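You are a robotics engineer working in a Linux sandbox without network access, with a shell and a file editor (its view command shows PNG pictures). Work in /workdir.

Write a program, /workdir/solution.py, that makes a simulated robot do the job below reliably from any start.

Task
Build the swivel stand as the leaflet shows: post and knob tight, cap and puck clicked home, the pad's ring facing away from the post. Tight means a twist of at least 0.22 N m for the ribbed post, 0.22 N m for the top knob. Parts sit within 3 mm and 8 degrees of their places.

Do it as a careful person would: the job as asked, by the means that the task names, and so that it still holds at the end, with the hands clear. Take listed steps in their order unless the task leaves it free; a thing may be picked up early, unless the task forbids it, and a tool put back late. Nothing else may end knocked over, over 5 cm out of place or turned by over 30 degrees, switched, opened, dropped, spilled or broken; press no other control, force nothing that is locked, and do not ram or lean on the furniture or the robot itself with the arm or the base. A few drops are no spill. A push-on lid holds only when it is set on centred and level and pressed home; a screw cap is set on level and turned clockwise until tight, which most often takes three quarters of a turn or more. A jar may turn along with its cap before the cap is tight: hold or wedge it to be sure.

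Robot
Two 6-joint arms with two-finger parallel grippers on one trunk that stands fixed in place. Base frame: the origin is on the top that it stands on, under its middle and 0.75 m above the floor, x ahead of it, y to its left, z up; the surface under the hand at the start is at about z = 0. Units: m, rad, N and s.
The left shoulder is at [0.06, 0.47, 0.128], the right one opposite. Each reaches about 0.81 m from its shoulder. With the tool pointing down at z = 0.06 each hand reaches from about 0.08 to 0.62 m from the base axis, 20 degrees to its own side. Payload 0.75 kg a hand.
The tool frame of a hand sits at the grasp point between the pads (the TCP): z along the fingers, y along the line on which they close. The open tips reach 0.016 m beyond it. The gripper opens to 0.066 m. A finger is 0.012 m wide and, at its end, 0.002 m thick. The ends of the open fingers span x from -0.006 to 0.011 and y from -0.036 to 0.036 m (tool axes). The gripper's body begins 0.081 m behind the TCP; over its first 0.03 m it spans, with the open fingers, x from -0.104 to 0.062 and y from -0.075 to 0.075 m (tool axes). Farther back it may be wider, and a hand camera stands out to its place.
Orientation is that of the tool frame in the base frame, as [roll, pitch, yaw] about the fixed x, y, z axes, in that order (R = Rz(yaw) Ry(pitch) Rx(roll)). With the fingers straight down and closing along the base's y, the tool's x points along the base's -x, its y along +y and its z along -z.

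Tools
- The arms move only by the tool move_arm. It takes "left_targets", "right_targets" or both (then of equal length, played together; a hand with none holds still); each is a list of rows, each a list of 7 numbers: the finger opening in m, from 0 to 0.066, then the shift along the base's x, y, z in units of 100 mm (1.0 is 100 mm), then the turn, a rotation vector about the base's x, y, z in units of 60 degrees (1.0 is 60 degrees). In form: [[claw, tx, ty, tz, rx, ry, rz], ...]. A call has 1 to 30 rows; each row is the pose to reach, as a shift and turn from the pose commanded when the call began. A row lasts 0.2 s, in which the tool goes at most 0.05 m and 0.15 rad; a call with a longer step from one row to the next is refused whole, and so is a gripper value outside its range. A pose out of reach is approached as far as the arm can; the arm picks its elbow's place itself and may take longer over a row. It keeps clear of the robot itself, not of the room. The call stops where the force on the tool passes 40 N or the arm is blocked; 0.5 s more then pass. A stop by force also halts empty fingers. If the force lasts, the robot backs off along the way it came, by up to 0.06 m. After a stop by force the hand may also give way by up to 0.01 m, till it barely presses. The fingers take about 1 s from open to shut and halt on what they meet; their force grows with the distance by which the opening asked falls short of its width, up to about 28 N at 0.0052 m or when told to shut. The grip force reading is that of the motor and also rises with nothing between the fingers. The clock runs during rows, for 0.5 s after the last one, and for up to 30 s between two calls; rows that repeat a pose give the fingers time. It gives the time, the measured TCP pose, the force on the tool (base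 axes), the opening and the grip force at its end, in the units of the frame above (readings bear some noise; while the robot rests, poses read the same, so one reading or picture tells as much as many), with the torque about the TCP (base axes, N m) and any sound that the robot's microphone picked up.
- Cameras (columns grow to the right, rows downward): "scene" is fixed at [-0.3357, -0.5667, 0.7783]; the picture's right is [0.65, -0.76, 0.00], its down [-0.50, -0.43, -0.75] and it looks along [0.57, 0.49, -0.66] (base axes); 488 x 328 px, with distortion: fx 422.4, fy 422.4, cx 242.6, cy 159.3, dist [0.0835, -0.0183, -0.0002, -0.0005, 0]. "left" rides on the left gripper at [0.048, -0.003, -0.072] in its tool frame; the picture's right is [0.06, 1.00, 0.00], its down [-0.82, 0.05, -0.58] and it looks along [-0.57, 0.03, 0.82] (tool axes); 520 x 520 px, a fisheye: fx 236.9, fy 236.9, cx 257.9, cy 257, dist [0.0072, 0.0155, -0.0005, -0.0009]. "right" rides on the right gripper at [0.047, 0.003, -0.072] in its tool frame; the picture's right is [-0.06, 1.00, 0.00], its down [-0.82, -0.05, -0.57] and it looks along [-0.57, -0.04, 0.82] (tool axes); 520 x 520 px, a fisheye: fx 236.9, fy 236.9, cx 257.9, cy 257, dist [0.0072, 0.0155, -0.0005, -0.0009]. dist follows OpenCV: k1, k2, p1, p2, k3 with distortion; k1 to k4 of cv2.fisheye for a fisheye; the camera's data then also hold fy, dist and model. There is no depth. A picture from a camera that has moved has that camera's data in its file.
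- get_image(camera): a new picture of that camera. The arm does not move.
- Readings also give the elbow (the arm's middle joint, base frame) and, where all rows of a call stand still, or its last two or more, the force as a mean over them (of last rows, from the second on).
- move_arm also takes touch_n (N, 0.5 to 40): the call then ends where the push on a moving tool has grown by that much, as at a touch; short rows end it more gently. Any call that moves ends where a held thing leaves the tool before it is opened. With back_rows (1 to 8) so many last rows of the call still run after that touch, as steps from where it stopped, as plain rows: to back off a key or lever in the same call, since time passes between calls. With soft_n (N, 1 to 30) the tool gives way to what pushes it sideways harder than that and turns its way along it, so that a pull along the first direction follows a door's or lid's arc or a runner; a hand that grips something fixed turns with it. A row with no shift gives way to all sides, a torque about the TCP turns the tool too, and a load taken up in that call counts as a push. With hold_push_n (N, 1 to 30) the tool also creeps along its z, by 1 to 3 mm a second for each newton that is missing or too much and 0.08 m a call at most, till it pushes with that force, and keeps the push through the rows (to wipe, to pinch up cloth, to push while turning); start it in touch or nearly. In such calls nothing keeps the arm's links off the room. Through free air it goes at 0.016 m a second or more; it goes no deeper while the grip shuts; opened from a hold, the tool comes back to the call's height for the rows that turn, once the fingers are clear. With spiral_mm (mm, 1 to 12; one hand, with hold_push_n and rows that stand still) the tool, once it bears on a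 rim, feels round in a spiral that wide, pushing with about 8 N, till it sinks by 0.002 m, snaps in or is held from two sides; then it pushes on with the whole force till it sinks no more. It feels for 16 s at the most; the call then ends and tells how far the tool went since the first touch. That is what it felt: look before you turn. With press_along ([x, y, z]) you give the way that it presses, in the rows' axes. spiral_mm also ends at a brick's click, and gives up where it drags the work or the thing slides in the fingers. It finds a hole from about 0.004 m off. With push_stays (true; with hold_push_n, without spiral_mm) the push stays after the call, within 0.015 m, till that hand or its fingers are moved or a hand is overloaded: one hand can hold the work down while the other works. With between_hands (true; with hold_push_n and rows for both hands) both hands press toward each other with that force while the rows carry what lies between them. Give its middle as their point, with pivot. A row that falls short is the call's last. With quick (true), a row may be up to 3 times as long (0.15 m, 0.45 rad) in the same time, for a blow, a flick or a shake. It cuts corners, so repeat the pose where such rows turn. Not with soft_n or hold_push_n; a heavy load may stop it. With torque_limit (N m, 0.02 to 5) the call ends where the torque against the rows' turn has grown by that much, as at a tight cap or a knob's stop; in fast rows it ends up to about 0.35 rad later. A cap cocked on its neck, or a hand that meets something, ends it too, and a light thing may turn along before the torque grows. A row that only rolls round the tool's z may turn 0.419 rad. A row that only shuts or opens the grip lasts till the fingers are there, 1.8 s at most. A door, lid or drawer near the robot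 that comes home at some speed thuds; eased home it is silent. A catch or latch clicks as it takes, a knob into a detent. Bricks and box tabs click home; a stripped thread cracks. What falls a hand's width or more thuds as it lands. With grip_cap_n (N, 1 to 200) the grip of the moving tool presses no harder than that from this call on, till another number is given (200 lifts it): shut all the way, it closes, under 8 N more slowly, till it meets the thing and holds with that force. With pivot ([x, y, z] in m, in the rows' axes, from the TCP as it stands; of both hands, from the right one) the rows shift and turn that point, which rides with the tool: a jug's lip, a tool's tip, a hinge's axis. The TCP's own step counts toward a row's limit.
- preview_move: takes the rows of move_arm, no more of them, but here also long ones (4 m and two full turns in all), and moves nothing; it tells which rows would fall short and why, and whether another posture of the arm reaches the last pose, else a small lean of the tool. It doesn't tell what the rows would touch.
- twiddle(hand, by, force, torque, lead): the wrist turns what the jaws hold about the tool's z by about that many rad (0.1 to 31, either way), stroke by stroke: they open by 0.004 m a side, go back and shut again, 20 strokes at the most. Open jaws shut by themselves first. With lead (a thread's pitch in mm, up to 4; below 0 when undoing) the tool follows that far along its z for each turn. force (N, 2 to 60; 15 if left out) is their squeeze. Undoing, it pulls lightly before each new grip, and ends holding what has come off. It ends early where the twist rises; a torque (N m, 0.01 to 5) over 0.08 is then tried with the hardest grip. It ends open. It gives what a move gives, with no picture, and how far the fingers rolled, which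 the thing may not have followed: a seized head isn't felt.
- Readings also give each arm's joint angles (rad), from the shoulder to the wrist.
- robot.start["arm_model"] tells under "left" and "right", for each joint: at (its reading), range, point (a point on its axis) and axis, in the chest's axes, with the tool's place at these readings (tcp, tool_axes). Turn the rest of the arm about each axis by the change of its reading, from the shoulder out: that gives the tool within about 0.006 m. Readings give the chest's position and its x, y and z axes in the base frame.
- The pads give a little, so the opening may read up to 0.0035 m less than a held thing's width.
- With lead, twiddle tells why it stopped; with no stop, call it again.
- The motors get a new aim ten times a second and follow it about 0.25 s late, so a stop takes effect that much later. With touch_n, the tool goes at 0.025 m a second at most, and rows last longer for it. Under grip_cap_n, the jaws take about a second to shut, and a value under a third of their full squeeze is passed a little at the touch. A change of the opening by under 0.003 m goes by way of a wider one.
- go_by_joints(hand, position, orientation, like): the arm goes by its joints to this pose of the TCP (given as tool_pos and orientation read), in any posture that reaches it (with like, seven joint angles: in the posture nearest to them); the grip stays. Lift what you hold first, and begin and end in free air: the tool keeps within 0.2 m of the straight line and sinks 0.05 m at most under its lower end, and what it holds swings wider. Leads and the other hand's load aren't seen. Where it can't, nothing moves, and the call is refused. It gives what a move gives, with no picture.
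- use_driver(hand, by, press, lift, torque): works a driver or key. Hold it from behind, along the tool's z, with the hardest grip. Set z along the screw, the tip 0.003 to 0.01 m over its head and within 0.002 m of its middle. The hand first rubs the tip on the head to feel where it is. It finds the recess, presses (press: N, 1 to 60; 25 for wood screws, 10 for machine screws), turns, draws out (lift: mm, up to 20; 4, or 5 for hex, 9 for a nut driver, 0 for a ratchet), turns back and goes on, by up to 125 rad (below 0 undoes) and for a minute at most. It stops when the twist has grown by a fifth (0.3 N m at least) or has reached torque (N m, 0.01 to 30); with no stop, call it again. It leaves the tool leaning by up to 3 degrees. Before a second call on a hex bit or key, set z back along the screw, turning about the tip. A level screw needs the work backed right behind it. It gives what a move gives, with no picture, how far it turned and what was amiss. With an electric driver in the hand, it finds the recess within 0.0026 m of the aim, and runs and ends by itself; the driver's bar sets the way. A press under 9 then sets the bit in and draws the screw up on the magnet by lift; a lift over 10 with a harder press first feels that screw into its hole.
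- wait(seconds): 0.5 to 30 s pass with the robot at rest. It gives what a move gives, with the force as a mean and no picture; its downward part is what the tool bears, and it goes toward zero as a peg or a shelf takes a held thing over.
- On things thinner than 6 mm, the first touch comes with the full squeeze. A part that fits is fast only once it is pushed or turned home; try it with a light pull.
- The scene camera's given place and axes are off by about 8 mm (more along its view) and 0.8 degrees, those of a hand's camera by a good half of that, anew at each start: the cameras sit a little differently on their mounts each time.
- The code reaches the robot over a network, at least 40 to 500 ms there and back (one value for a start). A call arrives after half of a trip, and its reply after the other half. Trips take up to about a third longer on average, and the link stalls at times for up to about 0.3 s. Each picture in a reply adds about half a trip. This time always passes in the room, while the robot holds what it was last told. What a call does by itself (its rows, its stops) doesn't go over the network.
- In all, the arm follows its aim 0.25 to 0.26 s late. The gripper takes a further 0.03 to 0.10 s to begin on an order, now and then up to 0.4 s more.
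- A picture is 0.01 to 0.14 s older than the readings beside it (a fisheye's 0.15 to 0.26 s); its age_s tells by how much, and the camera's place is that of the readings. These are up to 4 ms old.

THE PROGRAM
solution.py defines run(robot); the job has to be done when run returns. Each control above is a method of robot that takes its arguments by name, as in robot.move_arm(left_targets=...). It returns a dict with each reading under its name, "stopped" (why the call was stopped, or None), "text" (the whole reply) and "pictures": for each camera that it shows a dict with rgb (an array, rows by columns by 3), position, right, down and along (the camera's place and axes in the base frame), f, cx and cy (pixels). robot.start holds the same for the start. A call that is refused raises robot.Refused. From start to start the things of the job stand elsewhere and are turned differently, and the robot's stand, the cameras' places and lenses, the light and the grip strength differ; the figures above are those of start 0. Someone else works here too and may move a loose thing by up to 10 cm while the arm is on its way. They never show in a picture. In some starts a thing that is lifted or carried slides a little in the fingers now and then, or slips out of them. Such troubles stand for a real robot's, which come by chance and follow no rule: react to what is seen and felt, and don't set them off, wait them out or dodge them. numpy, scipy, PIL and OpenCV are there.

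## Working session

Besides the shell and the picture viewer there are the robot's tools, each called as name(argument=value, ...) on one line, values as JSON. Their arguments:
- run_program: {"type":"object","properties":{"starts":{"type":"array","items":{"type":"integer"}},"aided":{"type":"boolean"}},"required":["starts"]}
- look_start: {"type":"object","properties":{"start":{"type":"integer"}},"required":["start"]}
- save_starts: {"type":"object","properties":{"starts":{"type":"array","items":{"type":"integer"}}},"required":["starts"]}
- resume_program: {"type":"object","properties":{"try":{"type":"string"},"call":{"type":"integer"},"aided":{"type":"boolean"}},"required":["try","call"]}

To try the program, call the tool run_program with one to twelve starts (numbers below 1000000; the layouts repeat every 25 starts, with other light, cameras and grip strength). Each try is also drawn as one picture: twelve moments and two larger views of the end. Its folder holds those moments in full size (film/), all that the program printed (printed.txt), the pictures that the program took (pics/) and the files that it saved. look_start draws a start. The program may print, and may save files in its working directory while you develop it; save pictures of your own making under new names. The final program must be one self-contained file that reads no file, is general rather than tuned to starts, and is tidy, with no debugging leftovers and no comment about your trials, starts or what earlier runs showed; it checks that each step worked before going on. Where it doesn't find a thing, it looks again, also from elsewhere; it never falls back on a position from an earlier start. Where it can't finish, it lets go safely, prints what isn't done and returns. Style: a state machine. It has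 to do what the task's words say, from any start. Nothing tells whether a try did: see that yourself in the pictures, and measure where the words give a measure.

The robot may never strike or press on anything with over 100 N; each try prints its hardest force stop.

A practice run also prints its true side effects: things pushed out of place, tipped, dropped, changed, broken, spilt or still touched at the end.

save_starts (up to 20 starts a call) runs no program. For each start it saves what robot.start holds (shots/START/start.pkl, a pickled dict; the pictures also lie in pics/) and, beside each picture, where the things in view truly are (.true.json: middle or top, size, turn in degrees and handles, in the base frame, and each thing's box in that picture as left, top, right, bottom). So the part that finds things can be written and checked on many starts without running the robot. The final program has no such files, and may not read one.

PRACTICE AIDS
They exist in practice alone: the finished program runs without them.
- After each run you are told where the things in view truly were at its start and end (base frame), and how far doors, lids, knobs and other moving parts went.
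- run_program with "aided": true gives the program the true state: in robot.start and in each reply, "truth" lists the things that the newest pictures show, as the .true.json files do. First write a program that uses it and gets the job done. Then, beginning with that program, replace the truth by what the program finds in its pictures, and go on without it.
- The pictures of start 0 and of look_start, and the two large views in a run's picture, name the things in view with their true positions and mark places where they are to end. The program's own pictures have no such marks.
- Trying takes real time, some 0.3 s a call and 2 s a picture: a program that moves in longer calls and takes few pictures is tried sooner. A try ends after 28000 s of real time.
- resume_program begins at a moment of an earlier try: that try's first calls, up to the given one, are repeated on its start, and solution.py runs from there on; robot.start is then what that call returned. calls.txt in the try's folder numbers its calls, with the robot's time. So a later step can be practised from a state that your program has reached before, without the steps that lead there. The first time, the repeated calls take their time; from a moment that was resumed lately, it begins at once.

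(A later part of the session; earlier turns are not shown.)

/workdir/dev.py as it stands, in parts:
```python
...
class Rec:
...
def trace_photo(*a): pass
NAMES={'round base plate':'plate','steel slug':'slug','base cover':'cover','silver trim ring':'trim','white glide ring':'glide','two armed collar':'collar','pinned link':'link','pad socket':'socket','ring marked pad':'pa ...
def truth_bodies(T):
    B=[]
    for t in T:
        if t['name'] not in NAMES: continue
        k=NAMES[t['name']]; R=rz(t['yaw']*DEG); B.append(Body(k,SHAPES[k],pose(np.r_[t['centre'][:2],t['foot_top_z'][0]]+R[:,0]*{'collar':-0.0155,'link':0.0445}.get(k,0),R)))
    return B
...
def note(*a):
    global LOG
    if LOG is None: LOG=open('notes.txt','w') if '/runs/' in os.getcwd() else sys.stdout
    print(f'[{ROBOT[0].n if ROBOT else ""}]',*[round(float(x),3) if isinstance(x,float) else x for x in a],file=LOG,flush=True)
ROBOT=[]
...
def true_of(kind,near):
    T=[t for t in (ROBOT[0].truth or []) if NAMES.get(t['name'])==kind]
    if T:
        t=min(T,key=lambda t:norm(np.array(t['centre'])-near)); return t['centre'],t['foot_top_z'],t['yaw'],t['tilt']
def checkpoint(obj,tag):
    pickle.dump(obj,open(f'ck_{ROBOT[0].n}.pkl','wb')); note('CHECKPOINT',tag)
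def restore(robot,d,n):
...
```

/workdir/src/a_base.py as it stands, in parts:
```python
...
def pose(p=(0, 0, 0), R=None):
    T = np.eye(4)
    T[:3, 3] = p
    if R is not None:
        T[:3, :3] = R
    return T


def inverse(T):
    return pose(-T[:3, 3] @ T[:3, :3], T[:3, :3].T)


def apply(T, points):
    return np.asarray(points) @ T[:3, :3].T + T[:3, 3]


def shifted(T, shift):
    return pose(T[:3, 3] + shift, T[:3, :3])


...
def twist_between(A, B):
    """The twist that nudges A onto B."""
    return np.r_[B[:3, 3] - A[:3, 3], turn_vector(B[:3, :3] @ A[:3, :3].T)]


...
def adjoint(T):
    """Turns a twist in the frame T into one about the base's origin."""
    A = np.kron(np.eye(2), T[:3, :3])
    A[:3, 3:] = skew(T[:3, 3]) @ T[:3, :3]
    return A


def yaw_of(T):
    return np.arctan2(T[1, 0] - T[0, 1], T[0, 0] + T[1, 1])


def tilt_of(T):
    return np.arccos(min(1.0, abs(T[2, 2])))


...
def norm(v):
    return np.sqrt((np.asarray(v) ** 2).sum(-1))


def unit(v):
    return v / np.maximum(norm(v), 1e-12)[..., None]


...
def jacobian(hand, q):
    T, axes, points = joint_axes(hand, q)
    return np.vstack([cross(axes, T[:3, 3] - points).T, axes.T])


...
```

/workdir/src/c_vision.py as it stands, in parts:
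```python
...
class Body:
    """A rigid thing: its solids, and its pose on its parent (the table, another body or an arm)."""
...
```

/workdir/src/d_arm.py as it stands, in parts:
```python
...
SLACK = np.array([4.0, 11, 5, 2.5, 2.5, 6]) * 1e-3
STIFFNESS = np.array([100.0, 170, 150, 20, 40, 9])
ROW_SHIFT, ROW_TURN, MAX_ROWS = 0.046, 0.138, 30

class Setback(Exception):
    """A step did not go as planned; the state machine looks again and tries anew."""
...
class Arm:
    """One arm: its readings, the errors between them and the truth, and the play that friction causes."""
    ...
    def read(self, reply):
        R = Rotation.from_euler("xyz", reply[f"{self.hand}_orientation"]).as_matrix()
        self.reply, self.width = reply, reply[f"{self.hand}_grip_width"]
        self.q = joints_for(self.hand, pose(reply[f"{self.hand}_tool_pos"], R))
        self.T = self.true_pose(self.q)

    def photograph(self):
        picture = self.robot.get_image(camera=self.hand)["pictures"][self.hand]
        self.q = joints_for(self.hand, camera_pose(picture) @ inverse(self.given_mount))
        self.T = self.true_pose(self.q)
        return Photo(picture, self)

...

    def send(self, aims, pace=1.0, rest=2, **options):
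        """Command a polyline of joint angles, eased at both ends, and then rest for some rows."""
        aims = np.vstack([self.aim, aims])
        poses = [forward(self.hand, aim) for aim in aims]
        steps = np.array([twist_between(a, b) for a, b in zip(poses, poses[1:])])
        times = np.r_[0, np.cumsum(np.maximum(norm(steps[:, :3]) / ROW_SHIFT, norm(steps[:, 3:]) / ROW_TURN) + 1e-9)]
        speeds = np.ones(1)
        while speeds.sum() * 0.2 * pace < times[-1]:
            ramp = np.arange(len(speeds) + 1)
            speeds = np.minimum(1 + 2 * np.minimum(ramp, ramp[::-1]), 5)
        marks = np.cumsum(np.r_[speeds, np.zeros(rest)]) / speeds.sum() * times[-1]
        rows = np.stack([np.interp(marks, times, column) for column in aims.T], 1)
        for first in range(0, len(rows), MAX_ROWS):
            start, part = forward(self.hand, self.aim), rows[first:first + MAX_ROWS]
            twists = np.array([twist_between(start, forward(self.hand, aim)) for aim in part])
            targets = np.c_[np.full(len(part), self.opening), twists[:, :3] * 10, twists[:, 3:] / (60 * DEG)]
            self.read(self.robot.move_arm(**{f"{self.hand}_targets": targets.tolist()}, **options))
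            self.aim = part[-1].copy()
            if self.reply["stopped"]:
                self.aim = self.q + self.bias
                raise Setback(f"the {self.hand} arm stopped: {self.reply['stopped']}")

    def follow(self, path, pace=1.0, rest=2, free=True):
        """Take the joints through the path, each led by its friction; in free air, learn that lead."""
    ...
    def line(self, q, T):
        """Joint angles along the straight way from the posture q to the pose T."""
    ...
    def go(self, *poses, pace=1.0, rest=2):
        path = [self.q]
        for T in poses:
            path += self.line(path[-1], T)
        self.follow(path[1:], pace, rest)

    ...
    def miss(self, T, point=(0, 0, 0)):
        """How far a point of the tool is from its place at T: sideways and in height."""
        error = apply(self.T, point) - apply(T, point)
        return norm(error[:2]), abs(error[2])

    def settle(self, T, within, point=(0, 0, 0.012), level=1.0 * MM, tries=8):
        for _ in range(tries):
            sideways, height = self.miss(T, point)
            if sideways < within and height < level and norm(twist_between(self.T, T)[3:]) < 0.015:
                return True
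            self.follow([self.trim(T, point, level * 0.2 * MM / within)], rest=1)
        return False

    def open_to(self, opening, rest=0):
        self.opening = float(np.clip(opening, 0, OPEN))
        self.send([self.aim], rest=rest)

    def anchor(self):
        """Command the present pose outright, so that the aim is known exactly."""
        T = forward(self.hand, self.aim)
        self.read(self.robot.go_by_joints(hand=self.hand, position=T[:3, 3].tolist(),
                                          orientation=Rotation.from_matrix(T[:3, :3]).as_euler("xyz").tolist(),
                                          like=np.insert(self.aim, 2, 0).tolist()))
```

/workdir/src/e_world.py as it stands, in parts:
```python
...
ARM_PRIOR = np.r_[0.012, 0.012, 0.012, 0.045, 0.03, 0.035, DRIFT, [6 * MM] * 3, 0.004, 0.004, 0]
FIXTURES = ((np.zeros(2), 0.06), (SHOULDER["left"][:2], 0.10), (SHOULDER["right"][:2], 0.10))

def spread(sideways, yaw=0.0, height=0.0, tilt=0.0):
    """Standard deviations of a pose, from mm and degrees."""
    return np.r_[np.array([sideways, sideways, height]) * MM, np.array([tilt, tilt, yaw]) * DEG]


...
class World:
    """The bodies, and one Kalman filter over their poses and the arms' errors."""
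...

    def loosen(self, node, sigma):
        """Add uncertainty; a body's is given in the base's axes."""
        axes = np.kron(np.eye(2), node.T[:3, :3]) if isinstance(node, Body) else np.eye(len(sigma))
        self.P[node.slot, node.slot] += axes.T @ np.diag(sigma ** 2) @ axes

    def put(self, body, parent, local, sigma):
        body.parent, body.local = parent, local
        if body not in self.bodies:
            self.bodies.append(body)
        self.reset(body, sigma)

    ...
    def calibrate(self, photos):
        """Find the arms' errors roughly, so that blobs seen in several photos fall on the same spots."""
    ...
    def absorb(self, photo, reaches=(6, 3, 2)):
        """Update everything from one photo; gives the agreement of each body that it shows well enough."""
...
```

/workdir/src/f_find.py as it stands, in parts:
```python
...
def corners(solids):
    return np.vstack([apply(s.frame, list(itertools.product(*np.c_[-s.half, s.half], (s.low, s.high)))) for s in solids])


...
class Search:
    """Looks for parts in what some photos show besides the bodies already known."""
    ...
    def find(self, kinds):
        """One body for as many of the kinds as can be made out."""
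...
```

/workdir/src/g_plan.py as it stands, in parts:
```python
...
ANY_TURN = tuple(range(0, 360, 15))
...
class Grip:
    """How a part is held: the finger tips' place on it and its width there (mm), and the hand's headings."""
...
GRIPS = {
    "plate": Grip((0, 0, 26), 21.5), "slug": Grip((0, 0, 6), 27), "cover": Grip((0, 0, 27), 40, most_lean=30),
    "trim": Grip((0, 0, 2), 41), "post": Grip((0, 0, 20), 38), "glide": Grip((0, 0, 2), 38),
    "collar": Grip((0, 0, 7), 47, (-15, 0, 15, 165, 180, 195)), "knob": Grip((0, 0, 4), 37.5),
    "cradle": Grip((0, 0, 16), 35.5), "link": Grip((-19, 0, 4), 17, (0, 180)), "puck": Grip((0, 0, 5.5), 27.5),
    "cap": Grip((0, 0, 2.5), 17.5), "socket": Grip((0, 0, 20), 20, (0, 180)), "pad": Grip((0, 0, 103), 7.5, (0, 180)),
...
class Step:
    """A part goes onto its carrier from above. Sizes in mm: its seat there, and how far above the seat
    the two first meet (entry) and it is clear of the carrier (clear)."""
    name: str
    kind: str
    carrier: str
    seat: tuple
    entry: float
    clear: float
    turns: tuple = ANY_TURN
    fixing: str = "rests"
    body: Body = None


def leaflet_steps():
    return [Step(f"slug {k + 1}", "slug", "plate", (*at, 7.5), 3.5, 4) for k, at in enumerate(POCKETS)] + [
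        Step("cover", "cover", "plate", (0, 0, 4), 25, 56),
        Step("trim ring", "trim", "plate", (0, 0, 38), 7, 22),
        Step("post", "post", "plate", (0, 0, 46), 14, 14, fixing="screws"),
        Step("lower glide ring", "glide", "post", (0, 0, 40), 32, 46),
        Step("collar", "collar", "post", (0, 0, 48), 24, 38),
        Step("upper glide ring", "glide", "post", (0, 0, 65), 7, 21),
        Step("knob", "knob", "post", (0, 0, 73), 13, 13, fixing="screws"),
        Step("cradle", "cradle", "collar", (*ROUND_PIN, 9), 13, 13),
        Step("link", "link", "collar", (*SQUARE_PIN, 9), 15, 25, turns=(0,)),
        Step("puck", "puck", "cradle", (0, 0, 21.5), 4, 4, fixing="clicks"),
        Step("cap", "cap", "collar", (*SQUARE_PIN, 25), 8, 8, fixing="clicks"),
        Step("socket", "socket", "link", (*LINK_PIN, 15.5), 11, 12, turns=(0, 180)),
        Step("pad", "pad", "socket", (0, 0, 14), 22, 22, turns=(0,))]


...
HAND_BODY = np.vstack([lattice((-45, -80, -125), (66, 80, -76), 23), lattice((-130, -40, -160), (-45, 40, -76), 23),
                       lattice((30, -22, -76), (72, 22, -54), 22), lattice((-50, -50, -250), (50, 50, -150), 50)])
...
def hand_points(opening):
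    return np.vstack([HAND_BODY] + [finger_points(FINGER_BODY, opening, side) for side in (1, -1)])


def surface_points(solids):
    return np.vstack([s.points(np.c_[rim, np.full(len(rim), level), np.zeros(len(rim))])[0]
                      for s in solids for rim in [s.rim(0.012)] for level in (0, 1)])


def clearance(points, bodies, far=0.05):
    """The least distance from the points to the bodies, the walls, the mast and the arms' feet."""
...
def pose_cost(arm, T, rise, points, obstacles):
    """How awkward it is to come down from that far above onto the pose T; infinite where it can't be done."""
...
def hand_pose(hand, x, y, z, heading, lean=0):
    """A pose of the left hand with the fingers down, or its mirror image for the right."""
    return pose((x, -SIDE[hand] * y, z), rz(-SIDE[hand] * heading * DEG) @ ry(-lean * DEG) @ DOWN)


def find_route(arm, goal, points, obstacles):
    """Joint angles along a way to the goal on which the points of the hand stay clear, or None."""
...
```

View /workdir/tmp/a.png

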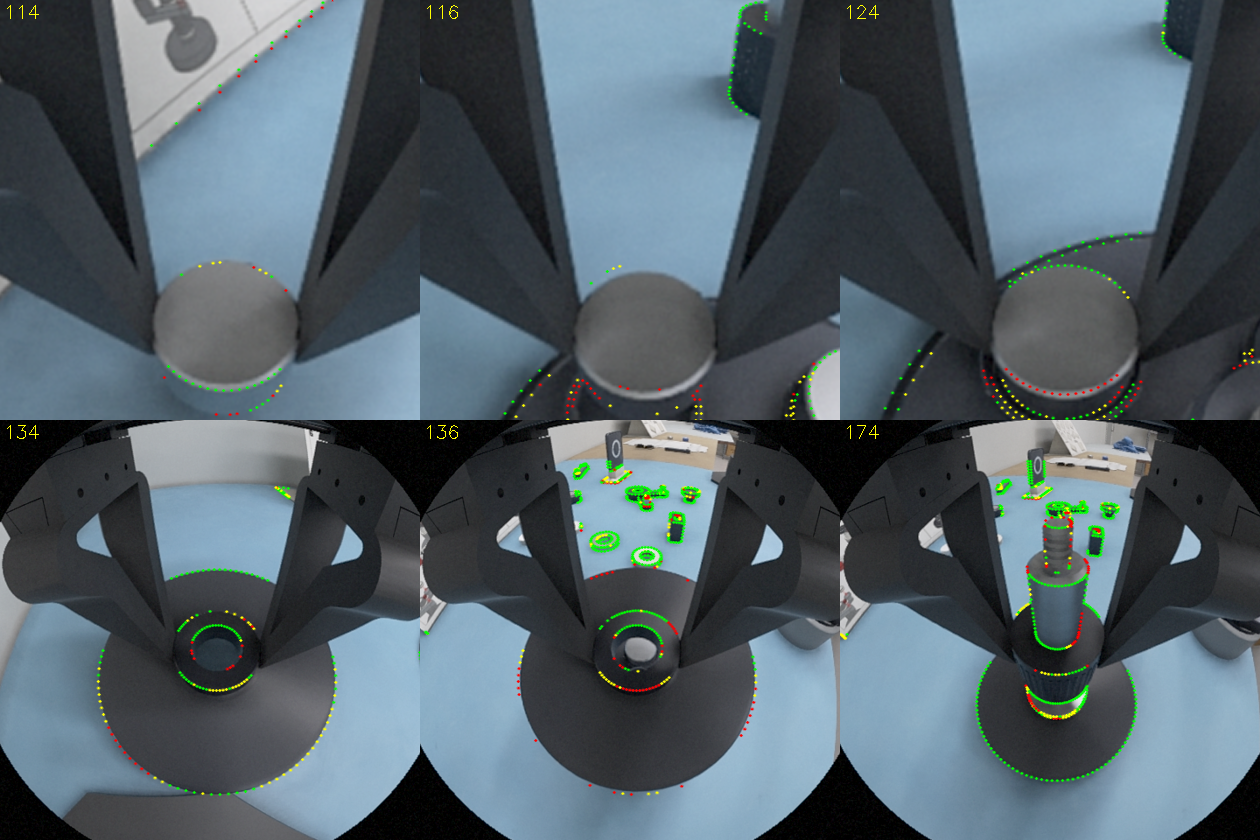

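```bash
cd /workdir && export OPENBLAS_NUM_THREADS=1 && python - <<'EOF'
import re
p='src/g_plan.py'; s=open(p).read()
s=s.replace('"slug": Grip((0, 0, 6), 27)','"slug": Grip((0, 0, 7.5), 27)')
s=s.replace('(*at, 7.5), 3.5, 4)','(*at, 8), 4.5, 5)').replace('(0, 0, 4), 25, 56)','(0, 0, 5), 24, 55)').replace('(0, 0, 38), 7, 22)','(0, 0, 39), 6.5, 21)').replace('(0, 0, 46), 14, 14,','(0, 0, 47), 13, 13,')
s=s.replace('    body: Body = None\n','    body: Body = None\n    done: bool = False\n    setbacks: int = 0\n')
open(p,'w').write(s)
p='src/d_arm.py'; s=open(p).read()
s=s.replace('STIFFNESS = np.array([100.0, 170, 150, 20, 40, 9])','STIFFNESS = np.array([120.0, 210, 190, 25, 50, 20])')
s=s.replace('ROW_SHIFT, ROW_TURN, MAX_ROWS = 0.046, 0.138, 30','ROW_SHIFT, ROW_TURN, ROW_ROLL, MAX_ROWS = 0.046, 0.138, 0.38, 30')
s=s.replace('''        rows = np.stack([np.interp(marks, times, column) for column in aims.T], 1)
        for first''','''        self.play(np.stack([np.interp(marks, times, column) for column in aims.T], 1))

    def play(self, rows):
        for first''')
s=s.replace('def send(self, aims, pace=1.0, rest=2, **options):','def send(self, aims, pace=1.0, rest=2):').replace('targets.tolist()}, **options))','targets.tolist()}))')
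s=s.replace('''    def open_to(self''','''    def press(self, force, rest=0):
        """Push straight down on what the hand rests on, with about that force and no other load."""
        roll = self.aim[5]
        aim = self.q + self.bias - jacobian(self.hand, self.q + self.offsets)[2] * force / STIFFNESS
        self.send([np.r_[aim[:5], roll if force else aim[5]]], 0.3, rest)

    @property
    def roll(self):
        """The wrist's angle, clockwise from above."""
        return SIDE[self.hand] * self.aim[5]

    def roll_to(self, angle, pace=1.0):
        """Turn the wrist alone; gives the torque (N m) that then holds it back."""
        count = int(abs(angle - self.roll) / (ROW_ROLL * pace)) + 1
        self.play(np.linspace(self.aim, np.r_[self.aim[:5], SIDE[self.hand] * angle], count + 1)[1:])
        return self.reply[f"{self.hand}_torque"][2]

    def open_to(self''')
open(p,'w').write(s)
p='src/e_world.py'; s=open(p).read()
s=s.replace('''    def loosen(self, node, sigma):
        """Add uncertainty; a body's is given in the base's axes."""
        axes = np.kron(np.eye(2), node.T[:3, :3]) if isinstance(node, Body) else np.eye(len(sigma))''','''    def loosen(self, node, sigma):
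        """Add uncertainty; a body's is given in its parent's axes."""
        axes = np.kron(np.eye(2), node.local[:3, :3]) if isinstance(node, Body) else np.eye(len(sigma))
        if isinstance(node.parent, Arm):
            axes = adjoint(inverse(node.local) @ pose(PINCH)).T''')
s=s.replace('FIXTURES =','PINCH = np.array([3.0, 0, 11]) * MM\nFIXTURES =',1)
open(p,'w').write(s)
EOF
cat > src/h_task.py <<'EOF'


# ---------------------------------------------------------------- handling parts

PARK = (0.33, 0.47, 0.24, 0)
SURVEY = ((0.20, 0.10, 0.21, -80), (0.31, 0.04, 0.2, -50), (0.42, 0.13, 0.21, 0, 8), (0.45, 0.28, 0.21, -60),
          (0.47, 0.42, 0.21, 10, 8), (0.30, 0.42, 0.21, 60), (0.33, 0.22, 0.22, 0), (0.19, 0.19, 0.2, -50, -8))
HOVER = 15 * MM
THREAD, TIGHT = 4 * MM, 0.42
# How a part may have moved in the fingers between two looks, in the tool's axes.
SLIP = np.array([0.6 * MM, 0.15 * MM, 0.6 * MM, 0.3 * DEG, 1.5 * DEG, 0.3 * DEG])
HAND_SOLIDS = [box((98, 80), 0, -160, -76, DARK, at=(-32, 0)), box((30, 45), 0, -76, -20, DARK)]


@dataclass
class Move:
    """A part, the arm and grip (the tool's pose on it) that take it, and the poses where it may end."""
    body: Body
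    arm: Arm
    tool: np.ndarray
    goals: list
    step: Step = None


class Fitter:
    """What the two hands can do with the parts."""

    def __init__(self, robot):
        self.arms = [Arm(robot, hand) for hand in HANDS]
        self.world = World(self.arms)

    def part(self, kind):
        return next((body for body in self.world.bodies if body.kind == kind), None)

    def held(self, arm):
        return next((body for body in self.world.bodies if body.parent is arm), None)

    def others(self, *bodies):
        return [other for other in self.world.bodies if other not in bodies]

    def mate(self, arm):
        return self.arms[arm is self.arms[0]]

    def look(self, arm, reaches=(8, 4, 2)):
        return self.world.absorb(arm.photograph(), reaches)

    def travel(self, arm, goal, opening=None, rest=2):
        load, points = self.held(arm), hand_points(max(arm.width, opening or 0))
        if load:
            points = np.vstack([points, apply(load.local, surface_points(load.solids))])
        path = find_route(arm, goal, points, self.others(load) + [Body("hand", HAND_SOLIDS, self.mate(arm).T)])
        if path is None:
            raise Setback(f"the {arm.hand} arm finds no free way")
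        arm.opening = arm.opening if opening is None else opening
        arm.follow(path, rest=rest)

    def park(self, arm):
        home = hand_pose(arm.hand, *PARK)
        if arm.miss(home)[0] > 0.03:
            self.travel(arm, home)

    def survey(self):
        photos = []
        for arm in self.arms:
            arm.anchor()
        self.park(self.arms[1])
        for arm in self.arms:
            for view in SURVEY:
                self.travel(arm, hand_pose(arm.hand, *view))
                photos.append(arm.photograph())
            self.park(arm)
        world = self.world
        world.calibrate(photos)
        small = ["slug"] * 4 + ["trim", "glide", "glide", "puck", "cap", "knob"]
        for stages in ([small + ["plate", "cover"]], [["leaflet", "pad in holder"], ["plate", "cover", "collar", "link"], small + ["post", "cradle", "socket"]]):
            world.bodies = []
            for kinds in stages:
                for body in Search(world.bodies, photos).find(kinds):
                    world.put(body, None, body.T, spread(4, 4))
            for photo in photos:
                world.absorb(photo, (6, 3, 2))
        holder = self.part("pad in holder")
        holder.kind, holder.solids = "holder", SHAPES["holder"]
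        world.put(Body("pad", SHAPES["pad"], None), holder, pose(7 * MM * UP), spread(1, 1, 0.3, 1))

    def goals(self, step):
        seat = self.part(step.carrier).T @ pose(np.array(step.seat) * MM)
        if step.kind == "collar":
            away = seat[:3, 3] - SHOULDER["right"]
            return [seat @ pose(R=rz(np.arctan2(away[1], away[0]) - yaw_of(seat) - a * DEG)) for a in (90, 75)]
        return [seat @ pose(R=rz(a * DEG)) for a in step.turns]

    def plan_move(self, body, goals, step=None):
        """The best arm and grip for taking the body to one of the goals, or None."""
        grip, obstacles, plans = GRIPS[body.kind], self.others(body), []
        screw, rise = bool(step) and step.fixing == "screws", HOVER + (step.clear * MM if step else 0)
        wide, narrow = hand_points(min(OPEN, (grip.width + 20) * MM)), hand_points((grip.width + 8) * MM)
        for lean in (0,) if screw else (0, 10, -10, 20, -20, 30, -30, 40, -40):
            if abs(lean) > grip.most_lean or plans and min(plan[0] for plan in plans) < 0.06 * abs(lean) + 0.3:
                break
            for arm in self.arms:
                costs = {}
                for heading in grip.headings:
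                    tool = grip.tool(heading, lean, screw)
                    cost = pose_cost(arm, body.T @ tool, 0.04, wide, obstacles) + 0.06 * abs(lean)
                    for goal in goals if np.isfinite(cost) else ():
                        key = ((goal @ tool).round(3) + 0.0).tobytes()
                        if key not in costs:
                            costs[key] = pose_cost(arm, shifted(goal @ tool, 3 * MM * UP), rise, narrow, obstacles)
                        plans.append((cost + costs[key], arm, tool))
        best = min(plans, key=lambda plan: plan[0], default=(np.inf,))
        return Move(body, *best[1:], goals, step) if np.isfinite(best[0]) else None

    def pick(self, arm, body, tool):
        grip, world = GRIPS[body.kind], self.world
        self.park(self.mate(arm))
        rise = corners(body.solids)[:, 2].max() - grip.tips[2] * MM + HOVER
        self.travel(arm, shifted(body.T @ tool, rise * UP), min(OPEN, (grip.width + 20) * MM))
        world.loosen(body, spread(2, 2))
        if self.look(arm).get(body, 0) < 0.4:
            raise Setback(f"the {body.kind} is not where it was")
        arm.go(shifted(body.T @ tool, 0.5 * MM * UP), pace=0.4, rest=1)
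        arm.settle(body.T @ tool, 1.2 * MM, level=1.0 * MM, tries=4)
        arm.open_to(0, rest=1)
        local, wanted, tips = inverse(arm.T) @ body.T, inverse(tool), np.array(grip.tips) * MM
        note("pick", body.kind, arm.hand, "lean", tilt_of(tool) / DEG, "width", arm.width, "off", twist_between(inverse(tool), local) * 1e3)  # DEV
        if abs(arm.width - grip.width * MM) > 4.5 * MM:
            raise Setback(f"the fingers missed the {body.kind}")
        world.put(body, arm, shifted(wanted, (apply(local, tips) - apply(wanted, tips)) * [1, 0, 1]), spread(1, 2, 0.7, 1.5))
        arm.go(shifted(arm.T, (0.04 if body.kind == "pad" else 0.02) * UP), pace=0.5)
        seen = self.look(arm)
        note("   in hand", seen.get(body), twist_between(wanted, body.local) * 1e3)  # DEV

    def best_goal(self, arm, body, goals, rise):
        points, obstacles = hand_points(arm.width + 8 * MM), self.others(body)
        costs = [pose_cost(arm, shifted(goal @ inverse(body.local), 5 * MM * UP), rise - 5 * MM, points, obstacles) for goal in goals]
        if not np.isfinite(min(costs)):
            raise Setback(f"the {body.kind} can't be brought to its place as it is held")
        return goals[np.argmin(costs)]

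    def release(self, arm, body, parent, local):
        arm.press(0)
        arm.open_to(arm.width + 12 * MM)
        self.world.put(body, parent, local, spread(0.7, 2, 1, 1) if parent else spread(2, 3))
        rise = corners(body.solids)[:, 2].max() - GRIPS[body.kind].tips[2] * MM + HOVER
        arm.go(shifted(arm.T, rise * UP), pace=0.5)
        return self.look(arm).get(body, 0)

    def set_down(self, arm, body, goals):
        goal = self.best_goal(arm, body, goals, HOVER)
        self.travel(arm, shifted(goal @ inverse(body.local), 0.02 * UP))
        self.world.loosen(body, 2 * SLIP)
        self.look(arm)
        arm.follow(arm.line(arm.q, shifted(goal @ inverse(body.local), -2.5 * MM * UP)), pace=0.25, free=False)
        return self.release(arm, body, None, pose(body.T[:3, 3] * [1, 1, 0], rz(yaw_of(body.T))))

    def watch(self, arm, place):
        """Bring a hand's camera to where it sees the place from the side."""
        towards = unit((place - SHOULDER[arm.hand]) * [1, 1, 0])
        R = rz(np.arctan2(towards[1], towards[0])) @ ry(-25 * DEG) @ DOWN
        self.travel(arm, pose(place - 0.135 * towards + 0.015 * UP, R), OPEN)

    def insert(self, arm, body, step):
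        carrier, world = self.part(step.carrier), self.world
        seat = inverse(carrier.T) @ self.best_goal(arm, body, self.goals(step), step.clear * MM + HOVER)
        cameras = [arm, self.mate(arm)] if step.kind == "pad" else [arm]

        def tool(height):
            return shifted(carrier.T @ seat @ inverse(body.local), height * UP)

        def offset():
            return (body.T - carrier.T @ seat)[:3, 3]

        def look(scale):
            world.loosen(self.part("plate"), spread(0.5, 0.5))
            if self.part("collar").parent not in (None, arm):
                world.loosen(self.part("collar"), spread(0, 1.5))
            world.loosen(body, scale * SLIP)
            for camera in cameras:
                seen = self.look(camera)
                note("      look", camera.hand, seen.get(body), seen.get(carrier), offset() * 1e3, truth_offset(body))  # DEV

        self.travel(arm, tool(step.clear * MM + HOVER))
        for camera in cameras[1:]:
            self.watch(camera, body.T[:3, 3])
        look(2.5)
        entry = step.entry * MM
        for attempt in range(8):
            arm.go(tool(entry + 4 * MM), pace=0.4)
            if attempt == 0:
                look(0.5)
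            arm.settle(tool(entry + 4 * MM), 0.6 * MM, body.local[:3, 3], 2 * MM, 4)
            before = offset()  # DEV
            arm.follow(arm.line(arm.q, tool(entry - 8 * MM)), pace=0.2, free=False)
            note("   peck", before * 1e3, offset() * 1e3, "entry", step.entry, "F", arm.reply[arm.hand + "_force"])  # DEV
            look(0.5)
            if offset()[2] < entry - 2 * MM:
                break
        else:
            raise Setback(f"the {step.name} does not go on")
        if entry > 5 * MM:
            arm.follow(arm.line(arm.q, tool(-4 * MM)), pace=0.2, free=False)
            note("   down", offset() * 1e3, "F", arm.reply[arm.hand + "_force"])  # DEV
        return seat

    def free_rolls(self, arm, body):
        """The least and the most that the wrist can roll to where it is."""
        points, obstacles, ends = np.vstack([HAND_BODY]), self.others(body), []
        for way in (-1, 1):
            angle = arm.roll
            while way * angle < 2.6 and clearance(apply(arm.T @ pose(R=rz(angle + way * 0.1 - arm.roll)), points), obstacles) > 0.01:
                angle += way * 0.1
            ends.append(angle)
        return ends

    def screw(self, arm, body):
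        """Turn the part clockwise, stroke by stroke and under a light push, until it resists."""
        first, last = self.free_rolls(arm, body)
        width, turned = arm.width, 0.0
        while turned < 32:
            arm.press(9)
            while arm.roll < last - 0.01:
                step = min(0.75, last - arm.roll)
                torque, turned = arm.roll_to(arm.roll + step), turned + step
                note("      roll", turned, torque, arm.T[2, 3] * 1e3, arm.reply[arm.hand + "_force"], true_of(body.kind, 0), true_of("plate", 0)[2])  # DEV
                if torque > 0.25:
                    torques = [arm.roll_to(arm.roll + 0.06) for _ in range(3)]
                    note("      twist", torques, true_of(body.kind, 0), true_of("plate", 0)[2])  # DEV
                    if np.mean(torques) > TIGHT:
                        return
            arm.press(0)
            arm.open_to(width + 12 * MM)
            arm.roll_to(first)
            arm.open_to(0)
        raise Setback(f"the {body.kind} does not come tight")
EOF
cat > src/i_job.py <<'EOF'


# ---------------------------------------------------------------- the state machine

SITES = [p for p in itertools.product(np.arange(0.18, 0.27, 0.01), np.arange(-0.06, 0.02, 0.01), [0])
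         if norm(p[:2] - SHOULDER["right"][:2]) < 0.495 and norm(p[:2] - SHOULDER["left"][:2]) < 0.53]
KEEP_OUT = {"slug": 0.086, "cover": 0.08, "trim": 0.09, "post": 0.11, "link": 0.13, "socket": 0.13}


def upright_at(places):
    return [pose(place, rz(a * DEG)) for place in places for a in ANY_TURN]


class Job(Fitter):
    """Each state is a method that does its work and gives the next state."""

    def __init__(self, robot):
        super().__init__(robot)
        self.steps, self.site, self.move = leaflet_steps(), None, None

    def loose(self):
        return [body for body in self.world.bodies if body.kind in GRIPS and (not body.parent or body.parent.kind == "holder")]

    def blockers(self, site):
        return [body for body in self.loose() if body.kind != "plate"
                and norm(apply(body.T, surface_points(body.solids))[:, :2] - site[:2]).min() < KEEP_OUT.get(body.kind, 0.105)]

    def plan_aside(self, body):
        """A move of the body to a free place that an arm reaches with ease."""
        radius, places = norm(surface_points(body.solids)[:, :2]).max(), []
        for arm in self.arms:
            spots = [SHOULDER[arm.hand] * [1, 1, 0] + reach * rz(SIDE[arm.hand] * bearing)[:, 0]
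                     for reach in np.arange(0.26, 0.45, 0.03) for bearing in np.arange(0, 1.4, 0.08)]
            free = (p for p in sorted(spots, key=lambda p: norm(p - body.T[:3, 3]))
                    if norm(p - self.site) > radius + 0.14 and clearance(p[None] + 5 * MM * UP, self.others(body), 0.2) > radius + 0.035)
            places += itertools.islice(free, 1)
        return self.plan_move(body, upright_at(places))

    def begin(self):
        self.survey()
        self.site = min(map(np.array, SITES), key=lambda p: len(self.blockers(p)) + norm(p - (0.21, -0.01, 0)))
        return self.plan

    def plan(self):
        checkpoint(self, "plan")  # DEV
        plate, step = self.part("plate"), next((step for step in self.steps if not step.done), None)
        if step is None:
            return self.finish
        if norm(plate.T[:3, 3] - self.site) > 0.025:
            blockers = self.blockers(self.site)
            self.move = self.plan_aside(blockers[0]) if blockers else self.plan_move(plate, upright_at([self.site]))
        else:
            goals = self.goals(step)
            body = min((b for b in self.loose() if b.kind == step.kind), key=lambda b: norm(b.T[:3, 3] - goals[0][:3, 3]))
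            self.move = self.plan_move(body, goals, step) or self.plan_aside(body)
        if not self.move:
            raise Setback("no way is found to go on")
        return self.take

    def take(self):
        move = self.move
        self.pick(move.arm, move.body, move.tool)
        return self.fit if move.step else self.put_down

    def put_down(self):
        seen = self.set_down(self.move.arm, self.move.body, self.move.goals)
        note("   set down", seen, truth_offset(self.move.body))  # DEV
        return self.plan

    def fit(self):
        checkpoint(self, "fit")  # DEV
        arm, body, step = self.move.arm, self.move.body, self.move.step
        seat = self.insert(arm, body, step)
        if step.fixing == "screws":
            self.screw(arm, body)
        if step.fixing == "clicks":
            for force in (8, 14, 20, 26):
                arm.press(force, 1)
                note("   press", force, arm.T[2, 3] * 1e3, arm.reply[arm.hand + "_force"], true_of(body.kind, 0))  # DEV
        seen = self.release(arm, body, self.part(step.carrier), seat)
        note("   seen", seen, twist_between(seat, body.local) * 1e3, true_of(body.kind, body.T[:3, 3]))  # DEV
        step.body, step.done = body, True
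        return self.plan

    def finish(self):
        for arm in self.arms:
            self.park(arm)
EOF
python - <<'EOF'
s=open('/workdir/dev.py').read()
s=s.replace("'top knob':'knob'}","'top knob':'knob','red pin cap':'cap','white watch puck':'puck'}")
s=s.replace("        t=min(T,key=lambda t:norm(np.array(t['centre'])-near)); return t['centre'],t['foot_top_z'],t['yaw'],t['tilt']\n","        t=min(T,key=lambda t:norm(np.array(t['centre'])-near)); return t['centre'],t['foot_top_z'],t['yaw'],t['tilt']\n    return (None,)*4\n")
s+='''
def truth_offset(body):
    B=[b for b in truth_bodies(ROBOT[0].truth or []) if b.kind==body.kind]
    if B:
        b=min(B,key=lambda b:norm(b.T[:3,3]-body.T[:3,3])); return 'est-true '+str(((body.T-b.T)[:3,3]*1e3).round(1))+f' tilt {tilt_of(body.T)/DEG:.1f}/{true_of(body.kind,body.T[:3,3])[3]}'
'''
open('/workdir/dev.py','w').write(s)
EOF
cat > solution.py <<'EOF'
import sys; sys.path.insert(0,'/workdir')
from dev import *
def run(robot):
    robot=Rec(robot); ROBOT[:]=[robot]; J=Job(robot); state=J.begin
    while state: state=state()
EOF
python - <<'EOF'
from dev import *
import time
for d in ('010_start0','010_start5','010_start13'):
    F=pickle.load(open(f'runs/{d}/ck_37.pkl','rb')); F.__class__=Job; F.steps=leaflet_steps()
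    F.site=min(map(np.array, SITES), key=lambda p: len(F.blockers(p)) + norm(p - (0.21, -0.01, 0)))
    print(d,len(SITES),F.site,[b.kind for b in F.blockers(F.site)])
    for b in F.blockers(F.site):
        t=time.time(); m=F.plan_aside(b); print(b.kind,b.T[:2,3],m.arm.hand,m.goals[0][:2,3],m.goals[-1][:2,3],time.time()-t); b.local=m.goals[0 if m.arm.hand=='left' else -1]
    m=F.plan_move(F.part('plate'),upright_at([F.site])); print(m.arm.hand,tilt_of(m.tool)); F.part('plate').local=m.goals[0]
    for step in F.steps:
        goals=F.goals(step); body=min((b for b in F.loose() if b.kind == step.kind), key=lambda b: norm(b.T[:3, 3] - goals[0][:3, 3]))
        t=time.time(); m=F.plan_move(body,goals,step); print('  ',step.name,m and (m.arm.hand,round(tilt_of(m.tool)/DEG)),round(time.time()-t,2),end=';')
        body.parent=F.part(step.carrier); body.local=inverse(body.parent.T)@goals[0]
    print()
EOF
```

```text
010_start0 30 [0.19 0.   0.  ] ['glide', 'socket']
glide [ 0.22 -0.02] right [0.39 0.18] [ 0.18 -0.17] 0.23600292205810547
socket [ 0.2  -0.09] right [0.39 0.18] [ 0.31 -0.11] 0.15500473976135254
left 0.0
   slug 1 ('left', 0) 0.14;   slug 2 ('left', 0) 0.08;   slug 3 ('left', 0) 0.08;   slug 4 ('left', 0) 0.09;   cover ('left', 0) 0.09;   trim ring ('right', 0) 0.7;   post ('left', 0) 0.19;   lower glide ring ('right', 0) 0.1;   collar ('right', 0) 0.02;   upper glide ring ('right', 0) 0.4;   knob ('right', 0) 0.08;   cradle ('right', 0) 0.08;   link ('right', 20) 0.06;   puck ('right', 10) 0.37;   cap ('right', 10) 0.15;   socket ('right', 0) 0.01;   pad ('right', 0) 0.03;
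010_start5 30 [0.19 0.   0.  ] ['glide', 'cap']
glide [ 0.23 -0.1 ] right [0.34 0.13] [ 0.18 -0.17] 0.13757824897766113
cap [0.2  0.04] left [0.31 0.11] [ 0.32 -0.2 ] 0.21677684783935547
left 0.0
   slug 1 ('right', 0) 0.08;   slug 2 ('left', 0) 0.08;   slug 3 ('left', 0) 0.08;   slug 4 ('left', 0) 0.08;   cover ('left', 0) 0.09;   trim ring ('left', 0) 0.21;   post None 0.01;   lower glide ring ('right', 0) 0.1;   collar ('right', 0) 0.02;   upper glide ring ('left', 10) 0.59;   knob ('right', 0) 0.09;   cradle ('right', 0) 0.09;   link None 0.04;   puck ('right', 0) 0.24;   cap ('left', 10) 0.34;   socket ('right', 0) 0.05;   pad ('right', 0) 0.02;
010_start13 30 [0.18 0.01 0.  ] []
left 0.0
   slug 1 ('right', 0) 0.08;   slug 2 ('left', 0) 0.08;   slug 3 ('right', 0) 0.35;   slug 4 ('left', 0) 0.08;   cover ('left', 0) 0.09;   trim ring ('left', 20) 0.28;   post None 0.01;   lower glide ring ('right', 0) 0.09;   collar ('right', 0) 0.02;   upper glide ring ('right', 0) 0.26;   knob ('right', 0) 0.11;   cradle ('right', 10) 0.2;   link None 0.02;   puck ('right', 10) 0.98;   cap ('right', 20) 1.37;   socket ('right', 0) 0.01;   pad ('right', 0) 0.03;
```

```bash
cd /workdir && cat solution.py && wc -l src/*.py
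```

```text
import sys; sys.path.insert(0,'/workdir')
from dev import *
def run(robot):
    robot=Rec(robot); ROBOT[:]=[robot]; J=Job(robot); state=J.begin
    while state: state=state()
  155 src/a_base.py
  144 src/b_shapes.py
  242 src/c_vision.py
  188 src/d_arm.py
  145 src/e_world.py
  131 src/f_find.py
  166 src/g_plan.py
  235 src/h_task.py
   87 src/i_job.py
 1493 total
```

run_program(starts=[0,5,13], aided=true)

```text
start 0: the program crashed; ended at 282 s after 195 calls; force stops 0; side effects: sw slug0 is still touched; picture: runs/013_start0/film.png
truly, at the start (base frame, m): round base plate middle [0.176, 0.155, 0.03], turned -30.0 degrees; steel slug middle [0.379, 0.02, 0.007], turned -6.0 degrees; steel slug middle [0.446, 0.084, 0.007], turned 88.0 degrees; steel slug middle [0.316, 0.169, 0.007], turned -134.0 degrees; steel slug middle [0.3, 0.231, 0.007], turned 4.0 degrees; base cover middle [0.227, 0.424, 0.017], turned 110.0 degrees; silver trim ring middle [0.297, -0.039, 0.004], turned 21.0 degrees; white glide ring middle [0.224, -0.02, 0.004], turned -34.0 degrees; white glide ring middle [0.373, -0.062, 0.004], turned 168.0 degrees; two armed collar middle [0.288, -0.217, 0.017], turned 165.0 degrees; pinned link middle [0.536, -0.378, 0.014], turned -73.0 degrees; pad socket middle [0.2, -0.091, 0.018], turned -76.0 degrees; ring marked pad middle [0.405, -0.343, 0.069], turned -90.0 degrees; watch cradle middle [0.198, -0.247, 0.013], turned 81.0 degrees; ribbed post middle [0.318, 0.045, 0.043], turned 18.0 degrees; top knob middle [0.44, -0.175, 0.01], turned 149.0 degrees
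truly, at the end (base frame, m): round base plate middle [0.194, -0.004, 0.03], turned -31.0 degrees; steel slug middle [0.157, -0.015, 0.018], turned -80.0 degrees; steel slug middle [0.446, 0.084, 0.007], turned 88.0 degrees; steel slug middle [0.185, 0.033, 0.015], turned -164.0 degrees; base cover middle [0.227, 0.424, 0.017], turned 110.0 degrees; silver trim ring middle [0.297, -0.039, 0.004], turned 21.0 degrees; white glide ring middle [0.179, -0.169, 0.004], turned -34.0 degrees; white glide ring middle [0.373, -0.062, 0.004], turned 168.0 degrees; two armed collar middle [0.288, -0.217, 0.017], turned 165.0 degrees; pinned link middle [0.536, -0.378, 0.014], turned -73.0 degrees; pad socket middle [0.316, -0.111, 0.018], turned -121.0 degrees; ring marked pad middle [0.405, -0.343, 0.069], turned -90.0 degrees; watch cradle middle [0.198, -0.247, 0.013], turned 81.0 degrees; ribbed post middle [0.318, 0.045, 0.043], turned 18.0 degrees; top knob middle [0.44, -0.175, 0.01], turned 149.0 degrees; red pin cap middle [0.11, -0.339, 0.006], turned 50.0 degrees
Traceback (most recent call last):
  File "solution.py", line 5, in run
    while state: state=state()
                       ~~~~~^^
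  File "/workdir/src/i_job.py", line 73, in fit
    seat = self.insert(arm, body, step)
  File "/workdir/src/h_task.py", line 200, in insert
    raise Setback(f"the {step.name} does not go on")
dev.Setback: the slug 2 does not go on

start 5: the program crashed; ended at 261 s after 152 calls; force stops 0; side effects: sw slug1 is still touched; picture: runs/013_start5/film.png
truly, at the start (base frame, m): round base plate middle [0.202, 0.157, 0.03], turned -74.0 degrees; steel slug middle [0.447, 0.262, 0.007], turned -30.0 degrees; steel slug middle [0.433, 0.162, 0.007], turned 156.0 degrees; steel slug middle [0.35, -0.136, 0.007], turned -99.0 degrees; steel slug middle [0.394, 0.298, 0.007], turned 3.0 degrees; base cover middle [0.243, 0.46, 0.017], turned -144.0 degrees; silver trim ring middle [0.296, -0.02, 0.004], turned -103.0 degrees; white glide ring middle [0.223, -0.097, 0.004], turned -125.0 degrees; white glide ring middle [0.423, 0.029, 0.004], turned 107.0 degrees; two armed collar middle [0.148, -0.261, 0.017], turned -80.0 degrees; pinned link middle [0.504, -0.349, 0.014], turned 113.0 degrees; pad socket middle [0.259, -0.164, 0.018], turned -98.0 degrees; ring marked pad middle [0.405, -0.343, 0.069], turned -90.0 degrees; watch cradle middle [0.297, -0.396, 0.013], turned -110.0 degrees; ribbed post middle [0.149, 0.296, 0.043], turned 114.0 degrees; top knob middle [0.428, -0.154, 0.01], turned -133.0 degrees
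truly, at the end (base frame, m): round base plate middle [0.189, -0.001, 0.03], turned -91.0 degrees; steel slug middle [0.447, 0.262, 0.007], turned -30.0 degrees; steel slug middle [0.166, 0.023, 0.019], turned 139.0 degrees; steel slug middle [0.217, 0.026, 0.015], turned -72.0 degrees; steel slug middle [0.394, 0.298, 0.007], turned 3.0 degrees; base cover middle [0.243, 0.46, 0.017], turned -144.0 degrees; silver trim ring middle [0.296, -0.02, 0.004], turned -103.0 degrees; white glide ring middle [0.175, -0.172, 0.004], turned -111.0 degrees; white glide ring middle [0.423, 0.029, 0.004], turned 107.0 degrees; two armed collar middle [0.111, -0.305, 0.017], turned -67.0 degrees; pinned link middle [0.504, -0.349, 0.014], turned 113.0 degrees; pad socket middle [0.259, -0.164, 0.018], turned -98.0 degrees; ring marked pad middle [0.405, -0.343, 0.069], turned -90.0 degrees; watch cradle middle [0.297, -0.396, 0.013], turned -110.0 degrees; ribbed post middle [0.149, 0.296, 0.043], turned 114.0 degrees; top knob middle [0.428, -0.154, 0.01], turned -133.0 degrees
Traceback (most recent call last):
  File "solution.py", line 5, in run
    while state: state=state()
                       ~~~~~^^
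  File "/workdir/src/i_job.py", line 73, in fit
    seat = self.insert(arm, body, step)
  File "/workdir/src/h_task.py", line 200, in insert
    raise Setback(f"the {step.name} does not go on")
dev.Setback: the slug 2 does not go on

start 13: the program crashed; ended at 260 s after 131 calls; force stops 0; side effects: sw slug3 is still touched; picture: runs/013_start13/film.png
truly, at the start (base frame, m): round base plate middle [0.256, 0.081, 0.03], turned 56.0 degrees; steel slug middle [0.264, 0.261, 0.007], turned -67.0 degrees; steel slug middle [0.325, -0.053, 0.007], turned -136.0 degrees; steel slug middle [0.37, 0.229, 0.007], turned -37.0 degrees; steel slug middle [0.41, -0.026, 0.007], turned -157.0 degrees; base cover middle [0.441, 0.434, 0.017], turned 118.0 degrees; silver trim ring middle [0.152, 0.305, 0.004], turned 84.0 degrees; white glide ring middle [0.494, -0.194, 0.004], turned 92.0 degrees; white glide ring middle [0.431, -0.143, 0.004], turned -99.0 degrees; two armed collar middle [0.309, -0.229, 0.017], turned 169.0 degrees; pinned link middle [0.584, -0.217, 0.014], turned 39.0 degrees; pad socket middle [0.514, -0.331, 0.018], turned -156.0 degrees; ring marked pad middle [0.405, -0.343, 0.069], turned -90.0 degrees; watch cradle middle [0.239, -0.364, 0.013], turned -35.0 degrees; ribbed post middle [0.082, 0.242, 0.043], turned 164.0 degrees; top knob middle [0.079, -0.121, 0.01], turned 4.0 degrees
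truly, at the end (base frame, m): round base plate middle [0.178, 0.01, 0.03], turned 44.0 degrees; steel slug middle [0.264, 0.261, 0.007], turned -67.0 degrees; steel slug middle [0.179, 0.048, 0.015], turned -122.0 degrees; steel slug middle [0.37, 0.229, 0.007], turned -37.0 degrees; steel slug middle [0.143, 0.012, 0.018], turned 175.0 degrees; base cover middle [0.441, 0.434, 0.017], turned 118.0 degrees; silver trim ring middle [0.152, 0.305, 0.004], turned 84.0 degrees; white glide ring middle [0.494, -0.194, 0.004], turned 92.0 degrees; white glide ring middle [0.431, -0.143, 0.004], turned -99.0 degrees; two armed collar middle [0.309, -0.229, 0.017], turned 169.0 degrees; pinned link middle [0.584, -0.217, 0.014], turned 39.0 degrees; pad socket middle [0.514, -0.331, 0.018], turned -156.0 degrees; ring marked pad middle [0.405, -0.343, 0.069], turned -90.0 degrees; watch cradle middle [0.239, -0.364, 0.013], turned -35.0 degrees; ribbed post middle [0.082, 0.242, 0.043], turned 164.0 degrees; top knob middle [0.079, -0.121, 0.01], turned 4.0 degrees
Traceback (most recent call last):
  File "solution.py", line 5, in run
    while state: state=state()
                       ~~~~~^^
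  File "/workdir/src/i_job.py", line 73, in fit
    seat = self.insert(arm, body, step)
  File "/workdir/src/h_task.py", line 200, in insert
    raise Setback(f"the {step.name} does not go on")
dev.Setback: the slug 2 does not go on
```

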